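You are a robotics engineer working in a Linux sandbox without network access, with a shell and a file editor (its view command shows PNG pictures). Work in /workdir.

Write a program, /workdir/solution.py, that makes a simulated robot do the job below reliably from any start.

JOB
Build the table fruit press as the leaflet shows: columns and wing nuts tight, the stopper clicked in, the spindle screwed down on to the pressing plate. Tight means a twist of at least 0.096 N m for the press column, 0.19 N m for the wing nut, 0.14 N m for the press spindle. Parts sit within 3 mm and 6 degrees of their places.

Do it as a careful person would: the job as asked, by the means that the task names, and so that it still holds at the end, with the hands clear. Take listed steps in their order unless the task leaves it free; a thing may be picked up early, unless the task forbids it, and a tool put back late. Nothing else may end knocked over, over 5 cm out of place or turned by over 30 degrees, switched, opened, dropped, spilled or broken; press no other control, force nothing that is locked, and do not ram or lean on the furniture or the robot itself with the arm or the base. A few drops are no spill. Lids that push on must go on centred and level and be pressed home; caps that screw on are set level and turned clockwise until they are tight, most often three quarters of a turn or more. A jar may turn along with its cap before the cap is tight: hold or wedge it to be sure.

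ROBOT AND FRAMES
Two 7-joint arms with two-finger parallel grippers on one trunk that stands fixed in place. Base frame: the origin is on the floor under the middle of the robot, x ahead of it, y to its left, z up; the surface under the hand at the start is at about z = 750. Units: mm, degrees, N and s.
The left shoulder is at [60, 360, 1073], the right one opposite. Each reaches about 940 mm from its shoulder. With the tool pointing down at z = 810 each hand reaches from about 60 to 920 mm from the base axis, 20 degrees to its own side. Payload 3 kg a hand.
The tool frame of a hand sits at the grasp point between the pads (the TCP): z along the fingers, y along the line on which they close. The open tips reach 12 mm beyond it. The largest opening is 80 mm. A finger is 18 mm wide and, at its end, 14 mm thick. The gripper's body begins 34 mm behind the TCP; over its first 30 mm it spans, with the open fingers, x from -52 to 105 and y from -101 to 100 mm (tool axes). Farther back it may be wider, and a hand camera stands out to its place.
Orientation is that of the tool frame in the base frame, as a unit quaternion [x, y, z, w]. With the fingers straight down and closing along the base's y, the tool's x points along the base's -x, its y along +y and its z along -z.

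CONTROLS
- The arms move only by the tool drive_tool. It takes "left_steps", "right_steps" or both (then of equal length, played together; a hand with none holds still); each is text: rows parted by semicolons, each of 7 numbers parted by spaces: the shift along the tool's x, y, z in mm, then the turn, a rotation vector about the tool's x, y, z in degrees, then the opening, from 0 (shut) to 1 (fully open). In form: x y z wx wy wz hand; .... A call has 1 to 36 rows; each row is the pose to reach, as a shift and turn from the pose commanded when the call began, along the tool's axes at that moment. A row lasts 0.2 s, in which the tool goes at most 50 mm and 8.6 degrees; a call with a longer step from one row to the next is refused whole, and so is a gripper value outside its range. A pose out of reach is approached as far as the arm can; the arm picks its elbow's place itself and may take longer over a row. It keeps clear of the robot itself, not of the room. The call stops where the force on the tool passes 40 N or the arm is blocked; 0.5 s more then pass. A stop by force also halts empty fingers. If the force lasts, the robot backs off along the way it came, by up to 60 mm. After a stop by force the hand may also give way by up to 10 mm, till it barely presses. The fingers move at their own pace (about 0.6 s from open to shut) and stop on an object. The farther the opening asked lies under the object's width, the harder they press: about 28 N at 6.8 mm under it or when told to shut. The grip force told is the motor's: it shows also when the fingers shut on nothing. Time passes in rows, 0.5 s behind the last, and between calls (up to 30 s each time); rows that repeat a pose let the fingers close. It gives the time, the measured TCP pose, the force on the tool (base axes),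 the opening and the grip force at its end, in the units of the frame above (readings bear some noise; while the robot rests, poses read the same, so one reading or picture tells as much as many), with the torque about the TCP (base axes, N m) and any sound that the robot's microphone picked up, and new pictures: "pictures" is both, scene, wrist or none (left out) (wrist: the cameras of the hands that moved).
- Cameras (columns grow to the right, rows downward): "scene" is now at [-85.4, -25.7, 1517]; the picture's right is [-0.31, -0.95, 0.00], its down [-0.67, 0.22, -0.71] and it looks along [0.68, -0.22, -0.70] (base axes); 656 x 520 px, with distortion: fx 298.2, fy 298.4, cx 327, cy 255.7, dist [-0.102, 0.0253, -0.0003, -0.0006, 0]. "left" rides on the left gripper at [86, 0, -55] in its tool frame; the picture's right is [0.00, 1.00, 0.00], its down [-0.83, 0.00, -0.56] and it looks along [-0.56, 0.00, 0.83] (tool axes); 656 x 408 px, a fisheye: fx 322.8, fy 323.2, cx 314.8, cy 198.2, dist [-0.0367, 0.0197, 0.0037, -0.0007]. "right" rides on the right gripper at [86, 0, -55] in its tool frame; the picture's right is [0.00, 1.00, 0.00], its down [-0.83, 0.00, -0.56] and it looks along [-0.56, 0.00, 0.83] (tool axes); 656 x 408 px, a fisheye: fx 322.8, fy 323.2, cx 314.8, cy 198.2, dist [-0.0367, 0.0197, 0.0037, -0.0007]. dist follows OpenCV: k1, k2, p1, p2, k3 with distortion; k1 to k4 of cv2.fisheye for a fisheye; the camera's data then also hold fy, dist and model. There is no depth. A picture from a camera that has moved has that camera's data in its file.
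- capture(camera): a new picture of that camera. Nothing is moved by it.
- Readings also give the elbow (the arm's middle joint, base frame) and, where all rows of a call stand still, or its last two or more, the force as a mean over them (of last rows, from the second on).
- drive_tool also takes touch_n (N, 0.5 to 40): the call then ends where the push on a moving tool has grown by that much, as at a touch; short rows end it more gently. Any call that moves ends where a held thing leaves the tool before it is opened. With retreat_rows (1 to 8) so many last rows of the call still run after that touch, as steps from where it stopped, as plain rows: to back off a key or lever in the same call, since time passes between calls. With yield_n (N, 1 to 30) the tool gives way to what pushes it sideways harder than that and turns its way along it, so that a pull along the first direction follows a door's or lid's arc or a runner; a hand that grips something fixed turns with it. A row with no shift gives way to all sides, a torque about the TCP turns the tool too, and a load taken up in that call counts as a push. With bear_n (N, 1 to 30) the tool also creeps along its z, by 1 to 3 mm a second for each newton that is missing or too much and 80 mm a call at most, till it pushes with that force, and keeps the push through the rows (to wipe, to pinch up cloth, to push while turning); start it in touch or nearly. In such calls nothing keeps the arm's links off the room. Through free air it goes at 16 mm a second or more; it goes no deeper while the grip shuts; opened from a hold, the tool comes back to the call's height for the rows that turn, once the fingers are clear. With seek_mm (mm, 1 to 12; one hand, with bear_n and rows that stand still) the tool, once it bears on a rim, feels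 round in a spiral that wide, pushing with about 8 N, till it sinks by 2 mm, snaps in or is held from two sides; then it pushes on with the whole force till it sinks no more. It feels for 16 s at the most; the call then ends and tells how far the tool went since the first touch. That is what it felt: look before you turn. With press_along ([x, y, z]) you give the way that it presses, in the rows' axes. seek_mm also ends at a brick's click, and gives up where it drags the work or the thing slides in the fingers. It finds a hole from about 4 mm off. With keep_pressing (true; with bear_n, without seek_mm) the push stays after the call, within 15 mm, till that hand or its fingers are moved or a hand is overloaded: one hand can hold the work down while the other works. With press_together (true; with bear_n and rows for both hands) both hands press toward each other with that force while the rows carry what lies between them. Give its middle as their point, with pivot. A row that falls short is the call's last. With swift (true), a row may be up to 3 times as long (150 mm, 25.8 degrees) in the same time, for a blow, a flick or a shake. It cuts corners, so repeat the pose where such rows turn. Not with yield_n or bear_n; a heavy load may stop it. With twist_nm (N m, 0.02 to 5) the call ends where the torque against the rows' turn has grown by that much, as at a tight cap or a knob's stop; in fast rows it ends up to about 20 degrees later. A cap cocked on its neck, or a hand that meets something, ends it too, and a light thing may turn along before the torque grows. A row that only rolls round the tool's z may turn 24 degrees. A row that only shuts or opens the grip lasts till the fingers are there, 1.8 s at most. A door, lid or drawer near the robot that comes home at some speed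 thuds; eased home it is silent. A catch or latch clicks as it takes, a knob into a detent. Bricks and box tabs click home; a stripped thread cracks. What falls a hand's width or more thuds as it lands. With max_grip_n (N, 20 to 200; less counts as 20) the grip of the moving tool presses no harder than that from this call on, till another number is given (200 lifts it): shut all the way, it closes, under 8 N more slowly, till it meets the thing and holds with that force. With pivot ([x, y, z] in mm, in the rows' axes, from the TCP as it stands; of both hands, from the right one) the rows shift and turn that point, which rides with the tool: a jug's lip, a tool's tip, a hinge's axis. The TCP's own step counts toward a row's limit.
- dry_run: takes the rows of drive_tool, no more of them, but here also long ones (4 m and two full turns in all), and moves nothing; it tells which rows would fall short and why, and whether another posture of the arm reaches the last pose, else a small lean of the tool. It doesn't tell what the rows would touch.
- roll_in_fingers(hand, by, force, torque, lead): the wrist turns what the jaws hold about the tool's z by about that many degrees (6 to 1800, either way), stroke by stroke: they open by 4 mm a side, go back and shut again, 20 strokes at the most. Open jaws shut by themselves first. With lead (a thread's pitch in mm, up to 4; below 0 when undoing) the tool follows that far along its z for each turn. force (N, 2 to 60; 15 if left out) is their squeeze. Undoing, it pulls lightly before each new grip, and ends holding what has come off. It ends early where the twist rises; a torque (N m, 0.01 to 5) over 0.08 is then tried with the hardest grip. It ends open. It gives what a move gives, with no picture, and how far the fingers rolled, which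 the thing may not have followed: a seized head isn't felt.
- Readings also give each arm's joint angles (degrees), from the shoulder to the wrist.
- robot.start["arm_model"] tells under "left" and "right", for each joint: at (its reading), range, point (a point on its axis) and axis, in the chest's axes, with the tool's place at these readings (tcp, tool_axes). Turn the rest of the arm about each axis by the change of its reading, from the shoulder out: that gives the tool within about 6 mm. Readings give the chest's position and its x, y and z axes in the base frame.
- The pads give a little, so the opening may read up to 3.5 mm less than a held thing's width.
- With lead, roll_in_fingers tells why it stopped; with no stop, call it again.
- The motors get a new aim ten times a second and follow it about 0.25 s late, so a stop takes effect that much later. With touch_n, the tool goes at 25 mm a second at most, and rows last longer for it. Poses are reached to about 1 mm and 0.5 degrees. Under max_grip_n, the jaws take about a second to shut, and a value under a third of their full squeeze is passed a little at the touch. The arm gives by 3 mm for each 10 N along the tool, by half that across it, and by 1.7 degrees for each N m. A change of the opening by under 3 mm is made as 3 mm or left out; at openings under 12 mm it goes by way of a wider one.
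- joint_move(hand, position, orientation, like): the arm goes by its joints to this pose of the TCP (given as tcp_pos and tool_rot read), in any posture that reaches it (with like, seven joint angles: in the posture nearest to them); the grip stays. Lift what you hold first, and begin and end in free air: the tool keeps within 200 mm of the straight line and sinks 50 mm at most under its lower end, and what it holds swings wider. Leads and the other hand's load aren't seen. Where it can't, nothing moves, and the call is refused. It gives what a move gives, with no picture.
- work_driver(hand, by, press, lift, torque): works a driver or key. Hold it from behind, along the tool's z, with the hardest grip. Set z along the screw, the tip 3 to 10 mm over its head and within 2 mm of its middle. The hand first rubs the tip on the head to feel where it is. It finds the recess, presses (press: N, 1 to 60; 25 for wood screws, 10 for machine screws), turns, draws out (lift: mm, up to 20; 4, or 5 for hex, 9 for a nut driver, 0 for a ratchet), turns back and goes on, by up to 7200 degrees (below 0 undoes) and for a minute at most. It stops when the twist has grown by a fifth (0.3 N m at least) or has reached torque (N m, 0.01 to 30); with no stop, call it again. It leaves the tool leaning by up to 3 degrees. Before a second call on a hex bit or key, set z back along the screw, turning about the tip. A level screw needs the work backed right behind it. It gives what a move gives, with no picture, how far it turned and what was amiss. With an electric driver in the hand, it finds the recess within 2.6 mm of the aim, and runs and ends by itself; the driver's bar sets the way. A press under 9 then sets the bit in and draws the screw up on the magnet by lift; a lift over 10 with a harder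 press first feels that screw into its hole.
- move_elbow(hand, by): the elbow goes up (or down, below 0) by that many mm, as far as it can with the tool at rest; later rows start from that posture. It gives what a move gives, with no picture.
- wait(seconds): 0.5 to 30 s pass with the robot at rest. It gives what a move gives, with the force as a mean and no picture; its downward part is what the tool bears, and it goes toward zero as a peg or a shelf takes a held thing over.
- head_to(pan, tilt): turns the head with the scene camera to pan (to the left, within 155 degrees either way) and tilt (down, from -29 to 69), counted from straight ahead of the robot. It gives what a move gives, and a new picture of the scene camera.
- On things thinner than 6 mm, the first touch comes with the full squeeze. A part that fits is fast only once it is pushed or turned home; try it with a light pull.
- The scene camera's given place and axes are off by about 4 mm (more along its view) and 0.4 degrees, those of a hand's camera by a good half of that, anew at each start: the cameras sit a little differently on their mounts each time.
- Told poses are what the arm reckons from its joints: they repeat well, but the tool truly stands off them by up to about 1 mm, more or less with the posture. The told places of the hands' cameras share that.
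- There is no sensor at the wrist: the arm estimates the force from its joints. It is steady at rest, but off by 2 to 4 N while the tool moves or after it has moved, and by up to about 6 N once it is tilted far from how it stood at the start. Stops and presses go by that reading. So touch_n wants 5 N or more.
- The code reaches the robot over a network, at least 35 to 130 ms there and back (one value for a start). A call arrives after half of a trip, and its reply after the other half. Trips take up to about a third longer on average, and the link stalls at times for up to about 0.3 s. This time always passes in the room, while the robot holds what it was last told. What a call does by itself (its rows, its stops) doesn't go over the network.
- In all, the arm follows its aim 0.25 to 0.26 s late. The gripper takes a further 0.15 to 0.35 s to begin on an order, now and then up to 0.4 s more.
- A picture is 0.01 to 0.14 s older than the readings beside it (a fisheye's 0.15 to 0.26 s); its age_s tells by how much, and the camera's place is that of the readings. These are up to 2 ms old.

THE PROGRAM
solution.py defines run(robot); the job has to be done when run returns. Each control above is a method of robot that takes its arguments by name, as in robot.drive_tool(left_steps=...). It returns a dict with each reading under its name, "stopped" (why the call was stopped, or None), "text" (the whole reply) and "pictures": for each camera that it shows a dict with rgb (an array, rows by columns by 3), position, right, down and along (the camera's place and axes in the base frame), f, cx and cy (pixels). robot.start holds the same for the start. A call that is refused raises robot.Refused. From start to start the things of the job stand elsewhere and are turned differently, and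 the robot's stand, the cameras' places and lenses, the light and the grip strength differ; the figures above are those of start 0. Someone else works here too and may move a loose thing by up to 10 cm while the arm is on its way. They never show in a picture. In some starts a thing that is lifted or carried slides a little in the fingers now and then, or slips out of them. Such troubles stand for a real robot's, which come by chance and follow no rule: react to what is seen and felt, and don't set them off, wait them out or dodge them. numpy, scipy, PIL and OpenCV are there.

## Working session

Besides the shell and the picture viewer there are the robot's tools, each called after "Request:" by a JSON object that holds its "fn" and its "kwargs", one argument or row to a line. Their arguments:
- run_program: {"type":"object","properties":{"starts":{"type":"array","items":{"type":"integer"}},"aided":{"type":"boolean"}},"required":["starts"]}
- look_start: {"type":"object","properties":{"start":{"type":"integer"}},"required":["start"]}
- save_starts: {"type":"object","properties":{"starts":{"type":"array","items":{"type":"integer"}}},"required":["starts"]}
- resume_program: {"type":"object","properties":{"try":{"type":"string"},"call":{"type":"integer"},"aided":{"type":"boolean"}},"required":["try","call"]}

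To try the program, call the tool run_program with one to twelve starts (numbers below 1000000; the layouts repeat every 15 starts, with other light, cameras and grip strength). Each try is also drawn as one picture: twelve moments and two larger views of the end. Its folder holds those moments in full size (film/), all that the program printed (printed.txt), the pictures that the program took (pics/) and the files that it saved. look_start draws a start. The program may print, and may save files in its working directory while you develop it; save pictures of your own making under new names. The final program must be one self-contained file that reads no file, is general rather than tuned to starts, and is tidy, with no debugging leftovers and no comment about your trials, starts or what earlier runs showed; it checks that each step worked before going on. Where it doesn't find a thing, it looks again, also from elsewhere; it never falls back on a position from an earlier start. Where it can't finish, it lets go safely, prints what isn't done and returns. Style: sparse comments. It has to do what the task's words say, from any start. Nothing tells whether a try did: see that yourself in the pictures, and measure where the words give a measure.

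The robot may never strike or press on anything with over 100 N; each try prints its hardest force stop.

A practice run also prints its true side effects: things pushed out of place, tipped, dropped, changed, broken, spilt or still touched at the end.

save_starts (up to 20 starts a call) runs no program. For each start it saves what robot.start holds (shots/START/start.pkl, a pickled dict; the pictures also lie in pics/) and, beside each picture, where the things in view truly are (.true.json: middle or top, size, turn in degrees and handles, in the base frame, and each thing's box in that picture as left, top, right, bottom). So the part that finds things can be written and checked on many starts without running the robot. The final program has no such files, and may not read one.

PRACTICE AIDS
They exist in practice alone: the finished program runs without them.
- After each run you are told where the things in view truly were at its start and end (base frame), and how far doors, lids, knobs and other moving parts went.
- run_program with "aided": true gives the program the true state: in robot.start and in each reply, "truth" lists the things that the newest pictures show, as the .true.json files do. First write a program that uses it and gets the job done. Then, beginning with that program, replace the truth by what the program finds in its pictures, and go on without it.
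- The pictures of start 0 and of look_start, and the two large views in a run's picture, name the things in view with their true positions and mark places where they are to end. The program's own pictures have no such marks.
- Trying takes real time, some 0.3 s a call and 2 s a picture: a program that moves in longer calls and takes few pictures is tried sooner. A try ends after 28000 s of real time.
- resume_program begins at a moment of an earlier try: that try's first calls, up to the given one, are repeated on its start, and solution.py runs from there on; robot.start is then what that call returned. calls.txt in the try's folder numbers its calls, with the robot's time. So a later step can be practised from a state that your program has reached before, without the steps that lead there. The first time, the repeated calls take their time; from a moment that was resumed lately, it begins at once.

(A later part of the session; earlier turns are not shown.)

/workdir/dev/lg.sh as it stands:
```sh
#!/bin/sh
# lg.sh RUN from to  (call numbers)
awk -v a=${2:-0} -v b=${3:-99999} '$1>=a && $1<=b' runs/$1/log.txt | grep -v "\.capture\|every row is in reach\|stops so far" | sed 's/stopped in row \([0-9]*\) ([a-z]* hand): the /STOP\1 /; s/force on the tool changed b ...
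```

View /workdir/runs/019_start195/film.png

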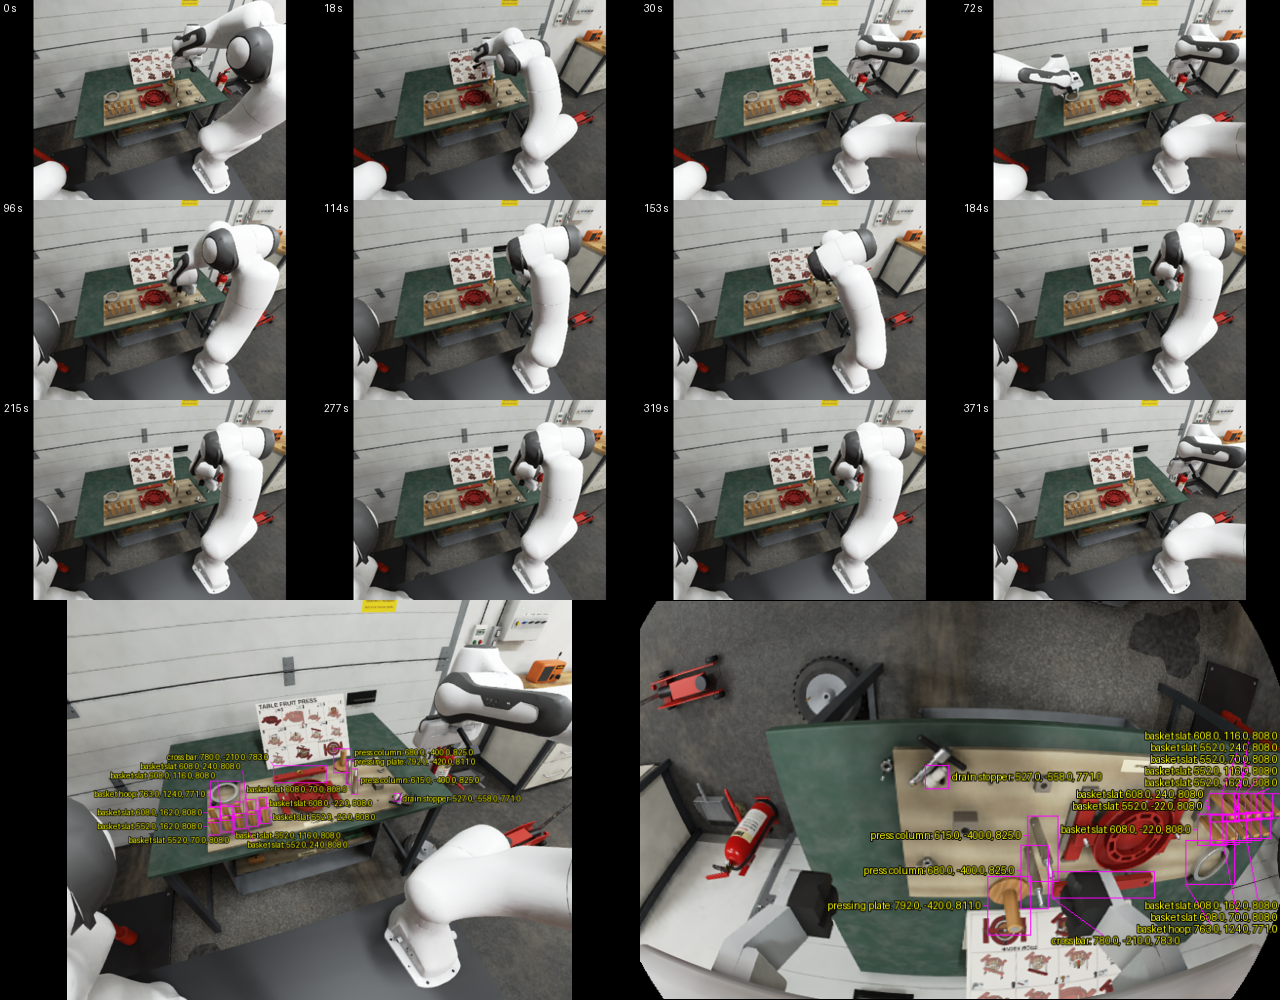

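View /workdir/runs/019_start215/film.png

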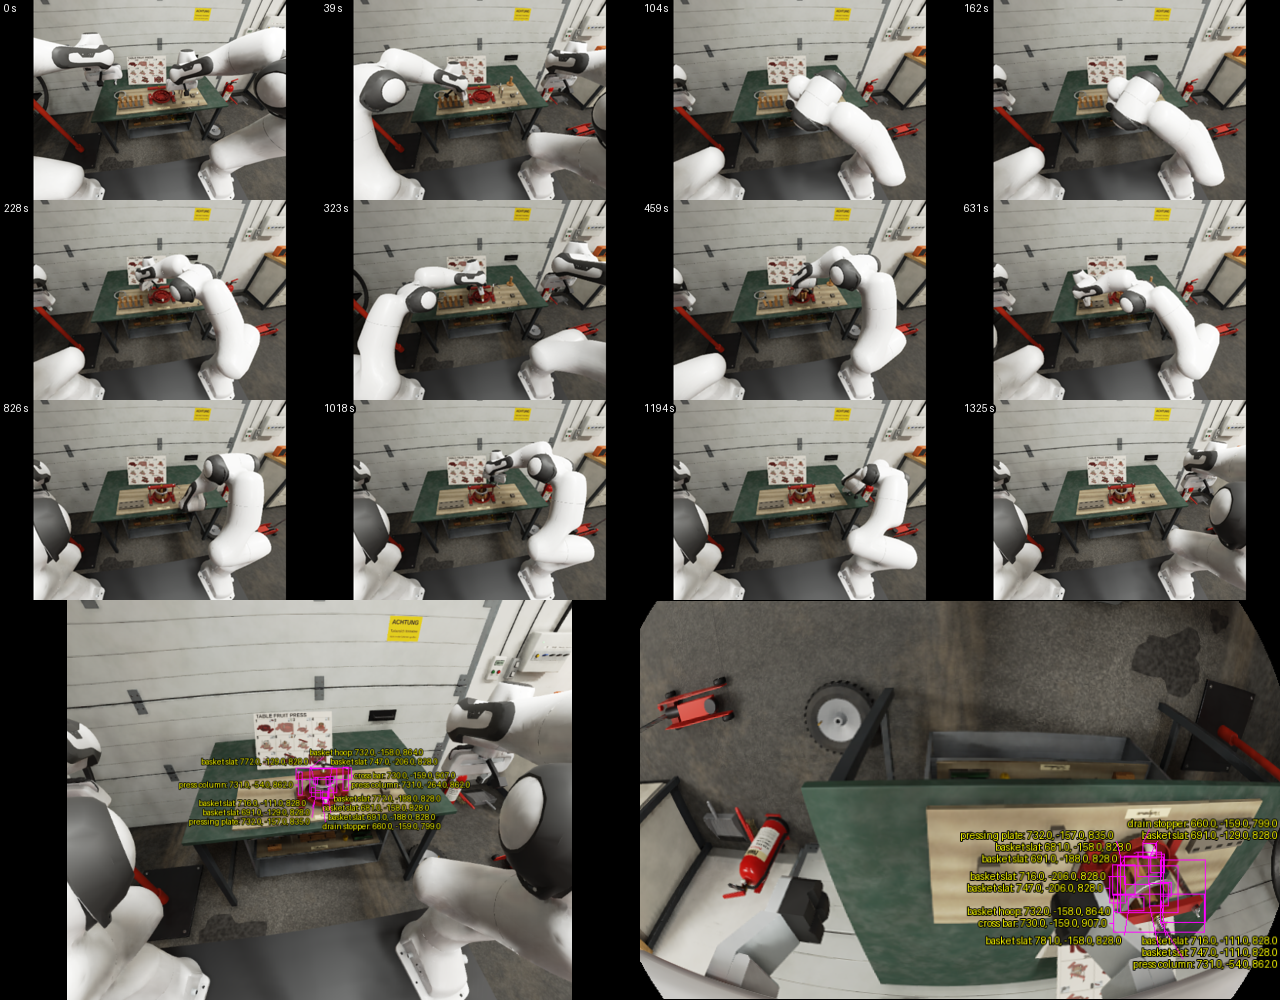

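```bash
cd /workdir; W=190 sh dev/lg.sh 019_start195 55 106; echo; W=190 sh dev/lg.sh 019_start215 262 345
```

```text
 56 77.9 .r travel/go n10 [489.9 -377.3 880.2] L0 Y30 g80.1 F [-1 -1 -0] T-0.16 q [32, 1, -35, 150, 1, 28, -33] 
 59 80.3 .r travel/go n8 [531.1 -383.5 881.2] L0 Y135 g80.1 F [-1 0 -1] T0.03 q [22, 7, -25, 142, 6, 30, -142] 
 60 80.3 EV12 close_in STOPPER 0.37 [497.4 -352 769 ] t86.0 y50 
 60 80.3 > plan stopper
 61 80.3 LEG right c9.5 [521.3 -372.1 776.2] L4 Y140 -> spot[497.8 -707.2 764.1] L4 Y30 grip[0 5 31.6] w17.5 short2
 61 80.3 > pick stopper
 63 97.5 .r travel/go n5 [519.6 -370.5 810.9] L4 Y140 g29.0 F [0 0 -1] T-0.11 q [24, 17, -21, 146, 13, 14, -150] 
 64 97.5 EV13 fit:pick STOPPER 0.00 [497.3 -352 769 ] t86.0 y50 d[-0.1 0 0 ] r[0 0 0.4] 
 64 97.5 still True
 65 98.4 .r pick/lower_round n1 [519.6 -370.5 800.2] L4 Y140 g29.0 F [0 -1 2] T-0.04 q [22, 19, -19, 145, 15, 13, -151] 
 66 100.2 .r lower_round/feel n6 [522.3 -371.9 775.9] L4 Y140 g29.0 F [-1 -1 1] T0.13 q [18, 23, -15, 144, 18, 10, -153] 
 67 101.3 .r lower_round/feel n3 [522.2 -372.3 774.9] L4 Y140 g29.0 F [0 -1 0] T0.10 q [18, 23, -15, 144, 18, 10, -153] STOP3 touch
 68 102.1 .r pick/lower_round n1 [522.2 -372.2 774.9] L4 Y140 g29.0 F [0 -1 0] T0.10 q [18, 23, -15, 144, 18, 10, -153] 
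 69 103.6 .r pick/fingers n2 [522.2 -372 775.5] L4 Y140 g16.4 F [0 0 -1] T0.04 q [18, 23, -15, 144, 18, 10, -153] 
 70 104.6 .r transfer/pick n2 [521.9 -372.6 799.3] L4 Y140 g16.4 F [0 -1 -2] T-0.09 q [21, 19, -18, 145, 14, 13, -150] 
 70 104.6 > put
 72 107.3 .r travel/go n18 [503.1 -628 897.2] L3 Y56 g0.0 F [-1 1 -0] T0.05 q [14, 15, -44, 133, 13, 37, -96] STOP11 held thing left the tool; the commanded pose is now the measured one thud
 72 107.3 PRINT stopper: it left the fingers
 73 108.7 .r free_hand/fingers n2 [503 -627.6 897.5] L3 Y56 g14.0 F [-1 1 -0] T-0.04 q [14, 15, -44, 133, 13, 37, -96] 
 74 110.1 .r free_hand/back_off n4 [503.9 -626.8 932.8] L3 Y56 g14.0 F [0 -1 -1] T-0.19 q [17, 9, -47, 132, 7, 41, -91] 
 74 110.1 > advance stopper
 74 110.1 > find stopper
 76 111.8 .r travel/go n5 [491.1 -635.7 887.2] L0 Y45 g80.1 F [0 0 -0] T-0.02 q [12, 15, -44, 134, 18, 35, -90] 
 79 114.2 .r travel/go n8 [496.8 -594 887.5] L0 Y-60 g80.1 F [-1 0 -1] T-0.04 q [38, 21, -64, 136, 32, 37, 8] 
 80 114.2 EV14 close_in STOPPER 0.35 [513.5 -542.3 768.9] t86.0 y44 
 82 119.6 .r travel/go n16 [550.1 -569.4 880.1] L0 Y150 g80.1 F [-1 -1 0] T-0.06 q [2, 16, -24, 130, 11, 34, -181] 
 85 123.6 .r travel/go n16 [534.2 -530.9 880.4] L0 Y-105 g80.1 F [1 -2 -0] T-0.04 q [50, 30, -68, 133, 44, 43, 54] 
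 86 123.6 EV15 close_in STOPPER 0.33 [512.8 -543 768.9] t86.0 y45 
 86 123.6 > plan stopper
 86 123.6 > clear_round stopper
 86 123.6 > set_aside spindle
 86 123.6 > find spindle
 88 154.3 .r travel/go n3 [520.7 -544.3 880.4] L0 Y-105 g80.1 F [-1 1 -0] T-0.05 q [50, 30, -69, 135, 45, 42, 51] 
 91 156.6 .r travel/go n8 [486.9 -569 880.6] L0 Y0 g80.1 F [0 0 -1] T-0.07 q [32, 13, -56, 141, 20, 32, -41] 
 92 156.6 EV16 close_in SPINDLE 0.40 [543.8 -594.6 769.1] t87.2 y-131 
 92 156.6 > plan spindle
 92 156.6 PRINT stopper: the spindle can not be moved
 93 158.4 .r free_hand/fingers n2 [487 -569 880.6] L0 Y0 g80.1 F [0 0 -1] T-0.07 q [32, 13, -56, 141, 20, 32, -40] 
 94 159.8 .r free_hand/back_off n4 [487 -569.1 915.3] L0 Y0 g80.1 F [0 0 -2] T-0.08 q [37, 5, -63, 141, 8, 36, -31] 
 94 159.8 > advance stopper
 94 159.8 > find stopper
 96 161.5 .r travel/go n5 [499.8 -556.4 880.3] L0 Y0 g80.1 F [0 -1 -0] T-0.05 q [34, 15, -56, 140, 22, 33, -40] 
 99 163.8 .r travel/go n8 [533.4 -582.2 880.2] L0 Y105 g80.1 F [-1 1 1] T-0.10 q [9, 16, -33, 132, 15, 34, -141] 
 100 163.8 EV17 close_in STOPPER 0.42 [513.3 -542.7 768.9] t86.0 y44 
 100 163.8 > plan stopper
 100 163.8 > clear_round stopper
 100 163.8 > set_aside spindle
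 100 163.8 > find spindle
 102 174.6 .r travel/go n3 [521.4 -595.1 881.6] L0 Y105 g80.1 F [0 0 -0] T-0.05 q [8, 15, -34, 133, 15, 34, -143] 
 105 177.2 .r travel/go n8 [487.8 -568.7 881.7] L0 Y0 g80.1 F [0 -1 -0] T-0.02 q [32, 13, -56, 141, 21, 32, -41] 
 106 177.2 EV18 close_in SPINDLE 0.44 [543.9 -594 767.6] t86.0 y-131 
 106 177.2 > plan spindle
 106 177.2 PRINT stopper: the spindle can not be moved

 262 364.2 EV42 inspect SLAT 0.45 [690.5 -188.3 785.9] t0.3 y34 d[0.1 0.1 -0.7] r[0.3 0 -1.9] 
 262 364.2 < confirm True 
 262 364.2 real 2038 cpu 112 MB 225
 262 364.2 > advance slat
 262 364.2 > plan slat
 264 369.2 .l park/go n18 [379.4 540.1 1098.8] L0 Y0 g20.3 F [1 1 -0] T-0.04 q [-21, -33, -7, 146, -4, 67, -25] 
 265 369.2 LEG right c1.1 [651.8 166.3 846.9] L0 Y90 -> seat[690.3 -129.6 867.6] L0 Y54 grip[0 0 81] w8.4 short0
 265 369.2 > pick slat
 267 374.0 .r travel/go n18 [652.2 166.6 880.6] L0 Y90 g20.3 F [1 -1 -1] T-0.19 q [44, 61, -6, 49, 5, 68, -50] 
 268 374.0 EV43 fit:pick SLAT 0.00 [651.9 166.5 765.9] t0.2 y0 d[0.1 0.2 0 ] r[-0.1 0.1 0.3] 
 268 374.0 still True
 269 374.9 .r pick/lower_round n1 [652.4 166.8 870.2] L0 Y90 g20.3 F [-1 0 -1] T-0.02 q [44, 62, -6, 49, 5, 67, -50] 
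 270 376.7 .r lower_round/feel n6 [652.3 167 847.2] L0 Y90 g20.3 F [1 0 0] T0.00 q [44, 64, -5, 49, 5, 66, -50] 
 271 378.1 .r pick/fingers n2 [652.3 166.9 846.9] L0 Y90 g8.3 F [1 0 0] T-0.01 q [44, 64, -5, 49, 5, 66, -50] 
 272 379.1 .r transfer/pick n2 [652 167 871.6] L0 Y90 g8.3 F [0 2 -2] T-0.28 q [44, 62, -5, 50, 5, 67, -50] 
 272 379.1 > put
 274 381.4 .r travel/go n15 [663.9 78.4 972.8] L0 Y80 g0.0 F [1 0 -2] T-0.11 q [43, 42, -11, 70, 8, 67, -47] STOP7 held thing left the tool; the commanded pose is now the measured one thud 
 274 381.4 PRINT slat: it left the fingers
 275 382.8 .r free_hand/fingers n2 [663.6 78.1 972.7] L0 Y80 g14.0 F [1 1 -1] T-0.07 q [43, 42, -11, 70, 8, 67, -47] 
 276 384.1 .r free_hand/back_off n4 [663.5 78.1 1008 ] L0 Y80 g14.0 F [0 -1 -1] T-0.31 q [43, 40, -11, 68, 7, 71, -47] 
 276 384.1 > advance slat
 276 384.1 > find slat
 278 386.1 .r travel/go n6 [656.9 52.6 904.3] L0 Y75 g79.6 F [2 0 -1] T-0.01 q [42, 42, -10, 82, 8, 56, -44] 
 281 388.5 .r travel/go n8 [690.4 78.4 905 ] L0 Y180 g79.6 F [-2 0 -1] T-0.08 q [29, 51, 8, 64, -7, 64, -142] 
 282 388.5 EV44 close_in SLAT 0.56 [655.3 161.6 783.7] t90.0 y-108 
 284 394.3 .r park/go n16 [380.8 -540.6 1100.8] L0 Y0 g79.6 F [0 1 -1] T-0.11 q [-12, -34, -14, 146, -9, 67, -21] 
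 286 397.6 .l travel/go n13 [674.4 195.4 893.4] L0 Y-45 g80.1 F [1 0 0] T-0.02 q [4, 28, 11, 107, -7, 45, -25] 
 289 399.8 .l travel/go n7 [712.9 196.4 893.7] L0 Y-135 g80.1 F [2 0 -2] T-0.13 q [-8, 36, 26, 97, -19, 50, -109] 
 290 399.8 EV45 close_in SLAT 0.50 [656.1 159.6 784.3] t88.9 y-49 
 290 399.8 > plan slat
 290 399.8 > clear_round slat
 290 399.8 PRINT slat: no hand gets at it
 291 415.1 .l free_hand/fingers n2 [712.8 196.3 893.6] L0 Y-135 g80.1 F [2 0 -2] T-0.14 q [-8, 36, 26, 97, -19, 50, -109] 
 292 416.5 .l free_hand/back_off n4 [712.6 196.3 928.7] L0 Y-135 g80.1 F [1 -2 -3] T-0.23 q [-9, 33, 27, 97, -18, 54, -110] 
 292 416.5 > advance slat
 292 416.5 > find slat
 294 418.2 .l travel/go n5 [713.9 195 895.1] L0 Y-135 g80.1 F [0 -2 -0] T-0.05 q [-8, 36, 26, 96, -19, 51, -108] 
 297 420.7 .l travel/go n8 [672.4 188.7 895.7] L0 Y-30 g80.1 F [2 -2 0] T-0.13 q [7, 27, 8, 107, -5, 45, -10] 
 298 420.7 EV46 close_in SLAT 0.57 [655.1 158.7 783.7] t90.0 y66 
 298 420.7 > plan slat
 298 420.7 > clear_round slat
 298 420.7 PRINT slat: no hand gets at it
 299 435.1 .l free_hand/fingers n2 [672.4 188.8 895.7] L0 Y-30 g80.1 F [2 -2 0] T-0.14 q [7, 27, 8, 107, -5, 45, -10] 
 300 436.5 .l free_hand/back_off n4 [672.8 189 930.9] L0 Y-30 g80.1 F [1 0 -0] T-0.16 q [7, 24, 9, 106, -4, 49, -11] 
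 300 436.5 > advance slat
 300 436.5 > plan slat
 302 440.0 .l park/go n13 [379.3 538.7 1100.6] L0 Y0 g80.1 F [2 2 -1] T-0.13 q [-15, -34, -11, 146, -7, 67, -22] 
 303 440.0 LEG right c1.5 [707.9 119.6 846.8] L15 Y90 -> seat[689.9 -130.2 867.5] L15 Y54 grip[0 -0.8 80.9] w8.4 short0
 303 440.0 > pick slat
 305 444.8 .r travel/go n18 [708.9 111 882.2] L15 Y90 g20.3 F [0 0 -2] T-0.06 q [27, 56, 9, 62, 5, 53, -60] 
 306 444.8 EV47 fit:pick SLAT 0.00 [708.1 120.3 765.9] t0.1 y0 d[0.3 -0.1 0 ] r[0.1 0 0.3] 
 306 444.8 still True
 307 445.7 .r pick/lower_round n1 [708.2 113.2 871.1] L15 Y90 g20.3 F [1 1 -0] T-0.07 q [27, 57, 9, 62, 5, 52, -61] 
 308 447.5 .r lower_round/feel n6 [708.9 119.7 846.5] L15 Y90 g20.3 F [1 0 -1] T-0.09 q [28, 61, 9, 59, 5, 51, -60] 
 309 448.9 .r pick/fingers n2 [708.7 119.8 846.6] L15 Y90 g8.6 F [0 0 -1] T-0.07 q [28, 61, 9, 59, 5, 52, -60] 
 310 449.9 .r transfer/pick n2 [708.6 118.7 870.3] L15 Y90 g8.6 F [0 0 -3] T-0.18 q [28, 58, 9, 60, 5, 53, -60] 
 310 449.9 > put
 312 453.4 .r travel/go n14 [690.5 -129.7 963.4] L15 Y54 g8.6 F [1 0 -2] T-0.06 q [15, 22, 3, 108, 11, 37, -44] 
 313 453.4 EV48 see_load SLAT 0.09 [690.9 -129.7 882.7] t0.2 y-36 d[0 0 0] r[0 0 0] 
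 313 453.4 EV49 fit:see_load BASE 0.00 [731.4 -157.2 762.6] t0.0 y0 d[0.6 0.8 0 ] r[0 0 0] 
 314 454.5 .r transfer/put n1 [690.6 -128.1 963.7] L15 Y54 g8.6 F [1 -1 -2] T-0.03 q [15, 22, 3, 108, 11, 37, -44] 
 315 456.3 .r transfer/put n6 [690.7 -128.2 893.4] L15 Y54 g8.6 F [0 0 -1] T0.04 q [17, 29, 2, 109, 14, 30, -47] 
 316 456.3 EV50 see_load SLAT 0.09 [691.1 -128.2 812.7] t0.2 y-36 d[0 0 0] r[0 0 0] 
 316 456.3 EV51 fit:see_load BASE 0.00 [731.5 -157 762.6] t0.0 y1 d[0.6 1 0 ] r[0 0 0.5] 
 316 456.3 > enter
 317 457.3 .r enter/align n1 [690.8 -128.1 887.3] L15 Y54 g8.6 F [0 0 0] T-0.02 q [17, 29, 2, 109, 14, 29, -47] 
 318 458.6 .r enter/feel n6 [690.7 -128 882.4] L15 Y54 g8.6 F [1 1 0] T-0.03 q [16, 30, 2, 109, 14, 29, -47] STOP4 touch
 319 459.4 .r enter/align n1 [691.2 -127.3 884.6] L15 Y54 g8.6 F [1 0 -2] T-0.06 q [17, 30, 2, 108, 14, 29, -47] 
 320 460.6 .r enter/feel n6 [691.2 -127.1 882.5] L15 Y54 g8.6 F [0 0 -1] T0.00 q [16, 30, 2, 108, 14, 29, -47] STOP3 touch
 321 461.4 .r enter/align n1 [690 -129.1 885.1] L15 Y54 g8.6 F [0 1 -2] T-0.20 q [16, 29, 2, 109, 14, 29, -47] 
 322 463.4 .r enter/feel n6 [689.6 -128.8 866.7] L15 Y54 g8.6 F [0 -1 1] T0.19 q [16, 31, 3, 109, 14, 27, -47] STOP6 touch
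 322 463.4 < enter True left -0.6
 323 464.7 .r let_go/fingers n2 [689.6 -128.7 866.7] L15 Y54 g20.8 F [0 -1 0] T0.19 q [16, 31, 3, 109, 14, 27, -47] 
 324 466.1 .r let_go/back_off n4 [684.3 -136.2 900.5] L15 Y54 g20.8 F [1 1 -2] T-0.07 q [16, 27, 3, 111, 14, 30, -47] 
 324 466.1 > confirm slat
 325 466.1 EV52 inspect SLAT 0.49 [690.3 -127.7 787.5] t0.4 y-35 d[-0.4 0.3 0.9] r[0.2 -0.3 0.5] 
 325 466.1 < confirm True 
 325 466.1 real 2339 cpu 143 MB 225
 325 466.1 > advance slat
 325 466.1 > plan slat
 326 466.1 LEG right c0.3 [651.9 120.3 846.9] L0 Y90 -> seat[781.5 -156.5 867.6] L0 Y91 grip[0 0 81] w8.4 short0
 326 466.1 > pick slat
 328 469.4 .r travel/go n10 [652.3 120.6 881.8] L0 Y90 g20.8 F [0 1 -1] T-0.11 q [34, 51, 6, 67, -6, 61, -48] 
 329 469.4 EV53 fit:pick SLAT 0.00 [652.1 120.5 765.9] t0.3 y1 d[0.2 0.2 0 ] r[-0.3 -0.1 0.7] 
 329 469.4 still True
 330 470.4 .r pick/lower_round n1 [652.4 121.6 871.9] L0 Y91 g20.8 F [0 -1 -1] T-0.05 q [34, 53, 7, 67, -6, 60, -48] 
 331 472.1 .r lower_round/feel n6 [652.3 120.7 846.3] L0 Y91 g20.8 F [2 1 -1] T-0.06 q [34, 55, 6, 67, -6, 57, -48] 
 332 473.5 .r pick/fingers n2 [652.3 120.8 846.4] L0 Y91 g8.3 F [2 1 -1] T-0.06 q [34, 55, 6, 67, -6, 57, -48] 
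 333 474.5 .r transfer/pick n2 [651.2 120.3 869.3] L0 Y91 g8.3 F [1 0 -2] T-0.03 q [34, 52, 7, 67, -6, 60, -48] 
 333 474.5 > put
 335 478.9 .r travel/go n18 [782 -156.7 893.2] L0 Y90 g8.3 F [0 -1 -2] T-0.15 q [13, 47, 3, 73, -2, 59, -73] 
 336 478.9 EV54 see_load SLAT 0.09 [782.1 -156.7 812.7] t0.1 y0 d[0 0 0] r[0 0 0] 
 336 478.9 EV55 fit:see_load BASE 0.00 [731.3 -157 762.6] t0.0 y0 d[0.5 0.9 0 ] r[0 0 -0] 
 336 478.9 > enter
 337 480.1 .r enter/align n1 [781.2 -156.7 885.7] L0 Y90 g8.3 F [0 1 -1] T-0.01 q [13, 48, 3, 73, -2, 58, -73] 
 338 481.4 .r enter/feel n6 [781.3 -156.5 882.2] L0 Y90 g8.3 F [0 0 -1] T-0.06 q [13, 48, 3, 73, -2, 58, -73] STOP4 touch
 339 482.2 .r enter/align n1 [781.5 -155.6 884.5] L0 Y90 g8.3 F [0 -1 -3] T-0.08 q [13, 48, 3, 73, -2, 58, -72] 
 340 483.4 .r enter/feel n6 [781.4 -155.7 882.3] L0 Y90 g8.3 F [0 -1 -2] T-0.10 q [13, 48, 3, 73, -2, 58, -72] STOP3 touch
 341 484.2 .r enter/align n1 [781.2 -158 885 ] L0 Y90 g8.3 F [1 0 -3] T-0.13 q [13, 48, 3, 73, -2, 58, -73] 
 342 486.1 .r enter/feel n6 [781.4 -158.2 866.3] L0 Y90 g8.3 F [0 0 0] T-0.02 q [13, 49, 3, 73, -2, 56, -73] STOP6 touch
 342 486.1 < enter True left -0.8
 343 487.5 .r let_go/fingers n2 [781.4 -158.2 866.3] L0 Y90 g20.3 F [0 0 0] T-0.02 q [13, 49, 3, 73, -2, 56, -73] 
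 344 488.9 .r let_go/back_off n4 [781.1 -158.2 900.9] L0 Y90 g20.3 F [0 1 -4] T-0.09 q [13, 46, 3, 73, -2, 59, -73] 
 344 488.9 > confirm slat
 345 488.9 EV56 inspect SLAT 0.43 [781.2 -157 787.8] t0.3 y0 d[-0.1 -0.1 1.2] r[0.2 -0.2 -0.2] 
 345 488.9 < confirm True 
 345 488.9 real 2417 cpu 144 MB 225
 345 488.9 > advance slat
 345 488.9 > plan slat
```

```bash
cd /workdir; for f in runs/01[45689]_*/log.txt; do if grep -q "left the fingers" $f; then echo "== $f"; grep "PRINT" $f | cut -c1-90 | uniq -f3 | head -8; fi; done; ls dev; cat dev/mock.py
```

```text
== runs/014_start25/log.txt
 172  255.9 PRINT bar: it left the fingers
 244  354.0 PRINT nut: the hand was stopped while it turned
 352  532.4 PRINT time cap
== runs/014_start26/log.txt
 200  271.8 PRINT spindle: it is no longer where it was
 223  294.0 PRINT spindle: it left the fingers
 422  521.6 PRINT time cap
== runs/015_start37/log.txt
 115  151.6 PRINT column: it left the fingers
 258  436.8 PRINT column: it does not get tight
 540  823.6 PRINT hoop: it left the fingers
 582  872.4 PRINT plate: it left the fingers
 605  900.3 PRINT plate: the fingers met something
 862 1321.6 PRINT spindle: the right arm did not get there
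 939 1404.4 PRINT time cap
== runs/015_start42/log.txt
 175  281.1 PRINT column: it does not get tight
 607  932.2 PRINT plate: it left the fingers
 890 1386.5 PRINT spindle: row 1 steps farther than a row can; nothing moved
 893 1386.5 PRINT Stopped: row 1 steps farther than a row can; nothing moved
 895 1386.5 PRINT Not parked: row 1 steps farther than a row can; nothing moved
 895 1386.5 PRINT Not done: spindle
== runs/016_start56/log.txt
  72  100.3 PRINT stopper: it left the fingers
 786 1144.4 PRINT The press is built.
== runs/016_start58/log.txt
 261  387.0 PRINT slat: it left the fingers
 528  773.1 PRINT nut: it left the fingers
 633  957.7 PRINT spindle: it left the fingers
 717 1105.3 PRINT The press is built.
== runs/018_start180/log.txt
 438  590.3 PRINT hoop: it left the fingers
 683  985.7 PRINT spindle: the right arm did not get there
 685  986.8 PRINT spindle, while laying it down: the right arm did not get there
 758 1108.6 PRINT spindle: it is no longer where it was
 772 1135.6 PRINT spindle: the fingers met something
 788 1163.7 PRINT spindle: the fingers did not shut on it
 818 1241.6 PRINT spindle: the fingers met something
 952 1502.6 PRINT time cap
== runs/019_start195/log.txt
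  72  107.3 PRINT stopper: it left the fingers
  92  156.6 PRINT stopper: the spindle can not be moved
 234  368.9 PRINT Stopped: the stopper could not be mounted
 236  371.1 PRINT Not done: stopper, column, column, slat, slat, slat, slat, slat, slat, s
== runs/019_start209/log.txt
 170  280.2 PRINT column: it left the fingers
 508  746.0 PRINT nut: the fingers met something
 788 1254.8 PRINT The press is built.
== runs/019_start215/log.txt
 274  381.4 PRINT slat: it left the fingers
 290  399.8 PRINT slat: no hand gets at it
 724 1094.6 PRINT spindle: no hand gets at it
 744 1142.4 PRINT spindle: it left the fingers
 857 1324.5 PRINT The press is built.
cal.pkl
calib_try.py
camlib.py
dimfit.py
dl.py
e1.py
e2.py
ed.py
ev.py
expB.py
expC_body.py
expD_body.py
expT.py
kin.py
lay.py
lg.sh
lib0.py
mkworld.py
mock.py
scrA.py
sol.py
src_ctx4
surv.py
t1.py
t10.py
t11.py
t12.py
t13.py
t14.py
t15.py
t16.py
t17.py
t18.py
t19.py
t2.py
t20.py
t21.py
t22.py
t23.py
t24.py
t25.py
t26.py
t27.py
t28.py
t29.py
t3.py
t30.py
t31.py
t32.py
t33.py
t34.py
t35.py
t36.py
t37.py
t38.py
t39.py
t4.py
t40.py
t41.py
t42.py
t43.py
t5.py
t6.py
t7.py
t8.py
t9.py
tw.py
verb.py
world0.pkl
world1.pkl
world10.pkl
world11.pkl
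world12.pkl
world13.pkl
world14.pkl
world2.pkl
world3.pkl
world4.pkl
world5.pkl
world6.pkl
world7.pkl
world8.pkl
world9.pkl
wrap.py
"""Kinematic stand-in for the robot with perfect sight: checks logic, row limits and collisions."""
from dl import *
import pickle, traceback, random
class Refused(Exception): pass
def depth(points,thing):
    p=carry(inverse(thing.pose),points); s=thing.shape
    p=p[((p>s.points.min(0)-1)&(p<s.points.max(0)+1)).all(1)]
    if not len(p): return -9
    return -((s.planes[...,:3]@p.T+s.planes[...,3:]).max(1)).min()
def grounded(p,g):
    r=rested(p.kind,p.pose,g)
    if norm(rotvec(r[:3,:3]@p.pose[:3,:3].T))<6 and abs(r[2,3]-p.pose[2,3])<3: return r
    rise=g.rise(carry(p.pose,p.shape.points),-2); return moved(p.pose,rise*Z) if abs(rise)<2.5 else p.pose
class Mock:
    Refused=Refused
    def __init__(s,k,world=None,verbose=True,drops=0):
        s.start=pickle.load(open('/workdir/shots/%d/start.pkl'%k,'rb')); s.t=0; s.n=0; s.v=verbose; s.pics=0; s.drops=drops
        w=world or pickle.load(open('/workdir/dev/world%d.pkl'%k,'rb'))
        s.T=[Thing(sh,p) for sh,(n,p) in zip((BASE,BOARD,LABEL,TABLE,LEAFLET),w)]+[Part(KINDS[n],p) for n,p in w[5:]]
        for p in s.T[5:]: p.turned=0; p.pose=grounded(p,Relief(s.T[:5]))
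        s.A={d:dict(pose=frame(s.start[d+'_tcp_pos'],Rotation.from_quat(s.start[d+'_tool_rot']).as_matrix()),gap=79.9,held=None,q=np.array(s.start[d+'_joint angles'])) for d in('left','right')}
        s.model={d:Arm(s,d) for d in s.A}; s.hits={}
    def reply(s,stopped=None,**kw):
        r=dict(stopped=stopped,text='',time=s.t,**kw); s.n+=1
        for d,a in s.A.items():
            r[d+'_tcp_pos']=a['pose'][:3,3]; r[d+'_tool_rot']=Rotation.from_matrix(a['pose'][:3,:3]).as_quat(); r[d+'_finger_gap']=a['gap']; r[d+'_joint angles']=a['q']
            h=a['held']; r[d+'_ft_force']=[0,0,0]; r[d+'_ft_torque']=[0,0,.5 if h and h.kind.thread and h.turned>h.kind.thread.degrees else 0]
        return r
    def capture(s,camera):
        p=dict(s.start['pictures'][camera]); c=s.A[camera]['pose']@LENS; s.pics+=1
        p.update(position=c[:3,3],right=c[:3,0],down=c[:3,1],along=c[:3,2]); return dict(pictures={camera:p})
    def dry_run(s,**kw): return dict(text='every row is in reach')
    def joint_move(s,hand,position,**kw):
        s.t+=5; s.A[hand]['pose']=upright(position,0); s.A[hand]['q']=np.array(kw['like']); print('   (joint move)',hand,'LOADED' if s.A[hand]['held'] else '',[f.name for f in traceback.extract_stack() if f.filename.endswith('sol.py')][-4:-1]); return s.reply()
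    def hole(s,p,pose):
        for host,hs in ((s.T[0],p.kind.seats),(s.T[1],p.kind.stands)):
            for l,d in hs:
                g=host.pose@l
                if norm((g-pose)[:2,3])<2 and tilt(pose)<8 and (pose-g)[2,3]<d+1: return g,host
        return None,None
    def drive_tool(s,swift=False,touch_n=None,bear_n=None,twist_nm=None,**kw):
        d='left' if 'left_steps' in kw else 'right'; a=s.A[d]; rows=[np.array(r.split(),float) for r in kw[d+'_steps'].split(';')]
        assert 1<=len(rows)<=36
        s.t+=.6; p0=a['pose']; prev=np.zeros(7); stop=None; heard=None
        for r in rows:
            dr=rotvec(turn(prev[3:6],1).T@turn(r[3:6],1)); lim=25.8 if swift else 24 if norm(dr[:2])<1e-3 else 8.6
            if norm(r[:3]-prev[:3])>(150 if swift else 50) or norm(dr)>lim: raise Refused('row too long %s %s'%(r-prev,dr))
            prev=r
        if bear_n: s.t+=2; return s.reply(heard='snap' if bear_n>20 else None)
        for r in rows:
            s.t+=.2; goal=p0@nudge(r[:6]); start=a['pose']; rel=inverse(start)@goal; ch=np.r_[rel[:3,3],rotvec(rel[:3,:3])]
            o=r[6]*80; h=a['held']
            if h and o>a['gap']+1:
                g,host=s.hole(h,h.pose)
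                if g is None:
                    rest=max((nearest_rest(h.kind,rs,downward(h.pose)) for rs,_ in h.kind.rests),key=lambda m:-m[2]@downward(h.pose))
                    rot=turn(between(h.pose[:3,:3]@-rest[2],-Z),1)@h.pose[:3,:3]; h.pose=frame(h.middle-rot@h.shape.middle,rot)
                    h.pose=moved(h.pose,Relief(s.T[:5]).rise(carry(h.pose,h.shape.points))*Z)
                elif not h.kind.thread or host is s.T[1]: h.pose=at_height(h.pose,g[2,3])
                a['held']=h=None
            if o==0 and not h and a['gap']>1:
                line=carry(start,np.outer(np.arange(-40,40,.5),Y)[:,None]+np.array([[x,0,z] for x in np.linspace(-8,8,9) for z in np.linspace(-5,11,9)]))
                line=line[abs(np.arange(-40,40,.5))<a['gap']/2]
                for p in s.T[5:]:
                    if norm(p.middle-start[:3,3])<p.shape.radius+20:
                        ins=[i for i,l in enumerate(line) if depth(l,p)>0]
                        if ins: a['held']=h=p; a['hold']=inverse(start)@p.pose; a['gap']=(ins[-1]-ins[0]+1)*.5-.5
            if not h: a['gap']=o
            n=int(max(1,norm(ch[:3])/(.3 if touch_n else 12),norm(ch[3:])/6))
            for i in range(1,n+1):
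                pose=start@nudge(ch*i/n)
                g,host=s.hole(h,h.pose) if h else (None,None)
                if h and h.kind.thread and host is s.T[0] and twist_nm:
                    th=h.kind.thread
                    if h.turned>th.degrees: stop='the torque grew'; break
                    h.turned+=ch[5]/n; h.pose=at_height(pose@a['hold'],g[2,3]-th.travel*h.turned/th.degrees)
                elif h:
                    new=pose@a['hold']
                    if touch_n and (new[2,3]<g[2,3] if g is not None else max(depth(carry(new,h.shape.points),t) for t in (s.T[1],s.T[3]))>.3): stop='touch on the row'; break
                    h.pose=new
                elif touch_n and max(depth(carry(pose,tips(a['gap'])),t) for t in s.T)>.3: stop='touch on the row'; break
                a['pose']=pose
                if touch_n and i<n: continue
                far,bend,roll,_=s.model[d].posture(pose)
                if far>722: s.hit('reach',int(far),1)
                a['q'],balls=list(s.model[d].follow(a['q'],[pose]*2))[-1]; lo,hi=s.model[d].model['range'].T
                for k in range(7):
                    if not lo[k]<a['q'][k]<hi[k]: s.hit('joint',k+1,max(lo[k]-a['q'][k],a['q'][k]-hi[k]))
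                if pose[2,2]>-.99:
                    for t in s.T:
                        if t is not h: s.hit('arm+5',t.kind.name if isinstance(t,Part) else 'fixed%d'%s.T.index(t),5+(GIRTH-norm(balls[:,None]-carry(t.pose,t.shape.points[::2]),axis=2).min(1)).max())
                pts=carry(pose,np.r_[tips(a['gap']),BODY])
                for t in s.T:
                    if t is h or norm(t.middle-pose[:3,3])>t.shape.radius+220: continue
                    nm=t.kind.name if isinstance(t,Part) else 'fixed%d'%s.T.index(t)
                    s.hit('hand',nm,depth(pts,t))
                    if h and g is None: s.hit(h.kind.name,nm,depth(carry(h.pose,h.shape.points),t)-.5)
            if stop: break
            if h and swift and not twist_nm and s.drops and random.random()<s.drops:
                rot=turn(Z,random.uniform(0,360))@random.choice(h.kind.rests)[0]; h.pose=frame(h.middle-rot@h.shape.middle,rot)
                h.pose=moved(h.pose,Relief([t for t in s.T if t is not h]).rise(carry(h.pose,h.shape.points))*Z); a['held']=None; a['gap']=0
                print('   (dropped at',h.middle,')'); stop='the held thing left the tool'; break
        return s.reply(stop)
    def hit(s,a,b,dp):
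        if dp>.4 and s.hits.get((a,b),-9)<s.n-3: s.hits[a,b]=s.n; print('   HIT',a,b,'%.1f'%dp,'call',s.n,[f.name for f in traceback.extract_stack() if f.filename.endswith('sol.py')][-4:])
def patch(m):
    def true(shape,pose):
        p=min((t for t in m.T if t.shape is shape),key=lambda t:norm(t.middle-carry(pose,shape.middle))).pose.copy()
        if shape in (STOPPER,COLUMN,PLATE): p=spun(p,Z,bearing((inverse(p)@pose)[:3,0]))
        elif shape in (SLAT,HOOP,BAR,NUT,SPINDLE) and (inverse(p)@pose)[0,0]<0: p=spun(p,Z,180)
        return p
    def locate_(kind,views,things,near=None,hints=(),reach=160):
        c=[t for t in m.T[5:] if t.kind is kind and all(norm(t.middle-o.middle)>9 for o in things if o.shape is t.shape) and (near is None or norm(t.middle-near)<reach)]
        return (.5,min(c,key=lambda t:0 if near is None else norm(t.middle-near)).pose.copy()) if c else (0,None)
    sol.fit=lambda shape,pose,*a,**k:true(shape,pose); sol.slid=lambda shape,pose,*a:pose; sol.View.still_shows=lambda *a:True
    sol.slide=lambda shape,poses,*a:true(shape,poses[0]); sol.agreement=lambda *a:.5; sol.find_fingers=lambda v:0
    sol.locate=locate_; sol.View.explain=lambda *a:0
_plan=Job.plan; _sh=[0]
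def plan(s,part,**kw):
    t=time.time(); leg=_plan(s,part,**kw); m=vars(s.robot).get('r',s.robot)
    if leg and m.v:
        a,b=[leg.arm.split(p@leg.grasp.pose) for p in (leg.source,leg.goal.host.pose@leg.goal.local)]
        print('%4d %-7s %s c%.1f %s %s lean%2.0f yaw%4.0f -> %s%s lean%2.0f yaw%4.0f grip%s o%d %.1fs'%(m.t,part.kind.name,leg.arm.side[0],leg.cost,'R' if leg.grasp.rough else ' ',a[:3].astype(int),norm(a[3:6]),a[6],'seat' if leg.goal.host is s.base else 'stand' if leg.goal.depth else 'spot',b[:3].astype(int),norm(b[3:6]),b[6],leg.grasp.pose[:3,3].round(),leg.grasp.opening-leg.grasp.width,time.time()-t))
    if sum(len(a.shunned) for a in s.arms)>_sh[0]: _sh[0]=sum(len(a.shunned) for a in s.arms); print('   (shunned %d)'%_sh[0])
    if not leg: qprint('NO LEG',part.kind.name,str(part.middle))
    return leg
Job.plan=plan
def setup(k,**kw):
    m=Mock(k,**kw); patch(m); j=Job(m); j.take_stock(); return m,j
_pr=print; _last=[None]
def qprint(*a):
    if a not in _last[-2:] or 'built' in a[0]: _pr(*a)
    e=sys.exc_info()[1]
    if e and not isinstance(e,Trouble): traceback.print_exc()
    _last.append(a)
sol.print=qprint
if __name__=='__main__':
    for k in map(int,sys.argv[1:]):
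        m=Mock(k); patch(m); _sh[0]=0; t=time.time(); print('== layout',k); sol.run(m); print('sim',int(m.t),'calls',m.n,'pics',m.pics,'cpu',int(time.time()-t),'MB',__import__('resource').getrusage(0).ru_maxrss//1024)
```

```bash
cd /workdir; for f in dev/t2[7-9].py dev/t3*.py dev/t4*.py; do echo "$f: $(head -c 260 $f | tr '\n' ' ' | cut -c1-200)"; done; cat dev/dl.py dev/lay.py dev/ed.py; python3 -c "import mujoco" ; nproc
```

```text
dev/t27.py: """still_shows and slid on the events of runs: python3 t27.py GLOB""" from ev import * import collections n=collections.Counter() for d in sorted(glob.glob('/workdir/runs/'+sys.argv[1])):     run=os.p
dev/t28.py: from ev import * ims=[] for a in sys.argv[1:]:     run,k,price=a.split(':'); run=run if '_' in run else '014_start'+run     e,shape,views,things=unpack(run,int(k)); v=views[0]; pads=v.told@inverse(LEN
dev/t29.py: from ev import * import collections def shares(v,thing,others):     blockers = v.blockers(others, thing.middle, thing.shape.radius)     points, directions, lengths = v.outline(thing.shape, thing.pose,
dev/t3.py: from dimfit import * ims=[] for n in (44,46,47,51): ims.append(draw(V('003_start0:%03d'%n),[],[706,-578,770],26,470,gamma=.9)) for n in (37,39,40): ims.append(draw(V('003_start0:%03d'%n),[],[519,-632,
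dev/t30.py: """all find events again, present code against src_ctx9a: python3 t30.py GLOB SHAPES""" from ev import * import importlib.util open('/tmp/sol9a.py','w').write(''.join(open(f).read() for f in sorted(gl
dev/t31.py: """twist readings of every stroke: python3 t31.py GLOB kind""" import re,sys,glob for d in sorted(glob.glob('/workdir/runs/'+sys.argv[1])):     on=False; out=[]; rec=[]     for l in open(d+'/log.txt')
dev/t32.py: """see_load pairs: held part and host in one tile: python3 t32.py RUN:EV[:r] (EV = the fit:see_load event)""" from ev import * ims=[] for a in sys.argv[1:]:     run,k,*r=a.split(':'); run=run if '_' i
dev/t33.py: from dl import * import pickle,re from scipy.optimize import least_squares st=pickle.load(open('/workdir/shots/7/start.pkl','rb')); md=st['arm_model']['right']; chest=np.array(st['chest position']) de
dev/t34.py: """board fit variants""" from ev import * import sys def err(p,C):      e=carry(p,np.array([[0,0,0],[-50,370,0],[0,-350,0.]]))-(C+np.array([[0,0,0],[-50,370,0],[0,-350,0.]]))     return 'c(%4.1f %4.1f
dev/t35.py: """replays inspect + find for a misplaced part: t35.py RUN EVinspect EVfind""" from ev import * import time run=sys.argv[1] def job(things,C):     j=Job.__new__(Job); j.fixed=[t for t in things if t.s
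dev/t36.py: """replays all inspect events of a shape: t36.py GLOB SHAPE""" from ev import * def job(things):     j=Job.__new__(Job); j.fixed=[t for t in things if t.shape in (BASE,BOARD,LABEL,TABLE,LEAFLET)]; j.b
dev/t37.py: from ev import * for d in sorted(glob.glob('/workdir/runs/'+sys.argv[1])):     run=os.path.basename(d)     try: E=events(run)     except Exception: continue     stock={}; seen=set(); out=[]     for k,
dev/t38.py: """collect (q_before, q_after) for go calls""" from kin import * out=[] for run in sorted(glob.glob('/workdir/runs/'+sys.argv[1])):     last={}; C=list(calls(run))     for c in C:         n,side,who,a
dev/t39.py: from kin import * D=pickle.load(open('/tmp/go_a.pkl','rb'))+pickle.load(open('/tmp/go_b.pkl','rb')) class R: start=S0 arms={s:Arm(R,s) for s in('left','right')} def jac(side,q):     T,P,A=fk(side,q); 
dev/t4.py: from dimfit import * Bd=[Thing('b',BOARD,C0)] ims=[] def stop(r0,h0,r1,h1,r2,h2): return Shape(rod(r0, 0, h0), rod(r1, h0, h1), rod(r2, h1, h2)) g=[V('003_start0:%03d'%n) for n in (29,33)] R=turn(Z,-4
dev/t40.py: """t40.py RUN x y z r calls... : crops""" from ev import * run=sys.argv[1]; at=np.array(list(map(float,sys.argv[2:5]))); r=float(sys.argv[5]); P=pics(run); ims=[] lens={} for e in events(run):     for
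dev/t41.py: """leaflet refit on all runs""" from ev import * for d in sorted(glob.glob('/workdir/runs/01[568]_start*'),key=lambda d:(int(d.split('start')[1])%15,d)):     run=os.path.basename(d)     if len(sys.arg
dev/t42.py: from ev import * kinds={v.shape:v for v in KINDS.values()}; K=KINDS['nut']; ims=[] for k in (109,110):     e,shape,views,things=unpack('018_start80',k)     things=[Part(kinds[t.shape],t.pose) if t.sha
dev/t43.py: from t26 import * for d in sys.argv[1:]:     run=d; out=[]     for k,e in enumerate(events(run)):         if e['tag'] in('find','close_in') and len(e['views'])<6 and e['p1'] is not None and e['score']
import sys; sys.path.insert(0,'/workdir/dev')
from sol import *
import sol
import camlib, glob, json, time
from camlib import sheet
np.set_printoptions(suppress=True,precision=2,linewidth=200)
def V(f,corr=None,gap=79.9):
    if not f.startswith('/'): 
        r,n=f.split(':'); f=glob.glob('/workdir/runs/%s/pics/%s_*.png'%(r,n))[0]
    d=camlib.load(f)
    if corr is None: corr=nudge(np.array(camlib.CAL0['left' if 'left' in f else 'right']))
    v=View(d,corr,gap); v.f=f; return v
def draw(v,things,at=None,r=60,size=400,occl=True,gamma=.8,others=[]):
    if at is None: s=size/408; o=np.zeros(2); W,H=int(656*s),size
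    else:
        rp=r*323/norm(at-v.eye); s=size/2/rp; o=v.project(np.array(at,float))-rp; W=H=size
    im=cv2.warpAffine(np.float32(v.rgb),np.float32([[s,0,-o[0]*s],[0,s,-o[1]*s]]),(W,H),flags=cv2.INTER_CUBIC)
    im=np.ascontiguousarray((255*np.clip(im/255,0,1)**gamma).astype(np.uint8))
    for t in things:
        b=v.blockers([x for x in things+others if x is not t],t.middle,t.shape.radius) if occl else None
        P,T,L=v.outline(t.shape,t.pose,b)
        for p,q in zip(v.project(P-T*.35),v.project(P+T*.35)):
            cv2.line(im,tuple(((p-o)*s*16).astype(int)),tuple(((q-o)*s*16).astype(int)),(0,255,255),1,cv2.LINE_AA,4)
    return im
C0=frame((630,-210,762))
_LAY={0:(763,124,792,-420),1:(816,263,699,-492),2:(790,272,643,-485),3:(792,123,747,-505),4:(802,166,720,-584),5:(827,233,911,-512),6:(782,284,798,-396),7:(737,219,723,-430),8:(727,159,715,-435),9:(690,173,650,-592),10:(756,310,777,-326),11:(825,237,723,-419),12:(752,245,793,-280),13:(838,385,658,-410),14:(829,198,809,-532)}
def layout(job):
    h,p=[job.of_kind(n)[0] for n in ('hoop','plate')]
    return min(_LAY,key=lambda k:sum(norm(np.subtract(a,t.middle[:2])) for a,t in ((_LAY[k][:2],h),(_LAY[k][2:],p)) if t.pose is not None))
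import re
def sub(f, old, new, count=1):
    s=open(f).read(); assert s.count(old)>=1, (f, old[:60]); assert count==0 or s.count(old)==count, (f, s.count(old), old[:60])
    open(f,'w').write(s.replace(old,new))
def between(f, a, b, new):
    s=open(f).read(); i=s.index(a); j=s.index(b,i+1) if b else len(s)
    open(f,'w').write(s[:i]+new+s[j:])
M,S,V,W,P,J=['/workdir/src/%s.py'%n for n in ('10_motion','20_shapes','30_vision','35_world','40_plan','50_job')]
2
```

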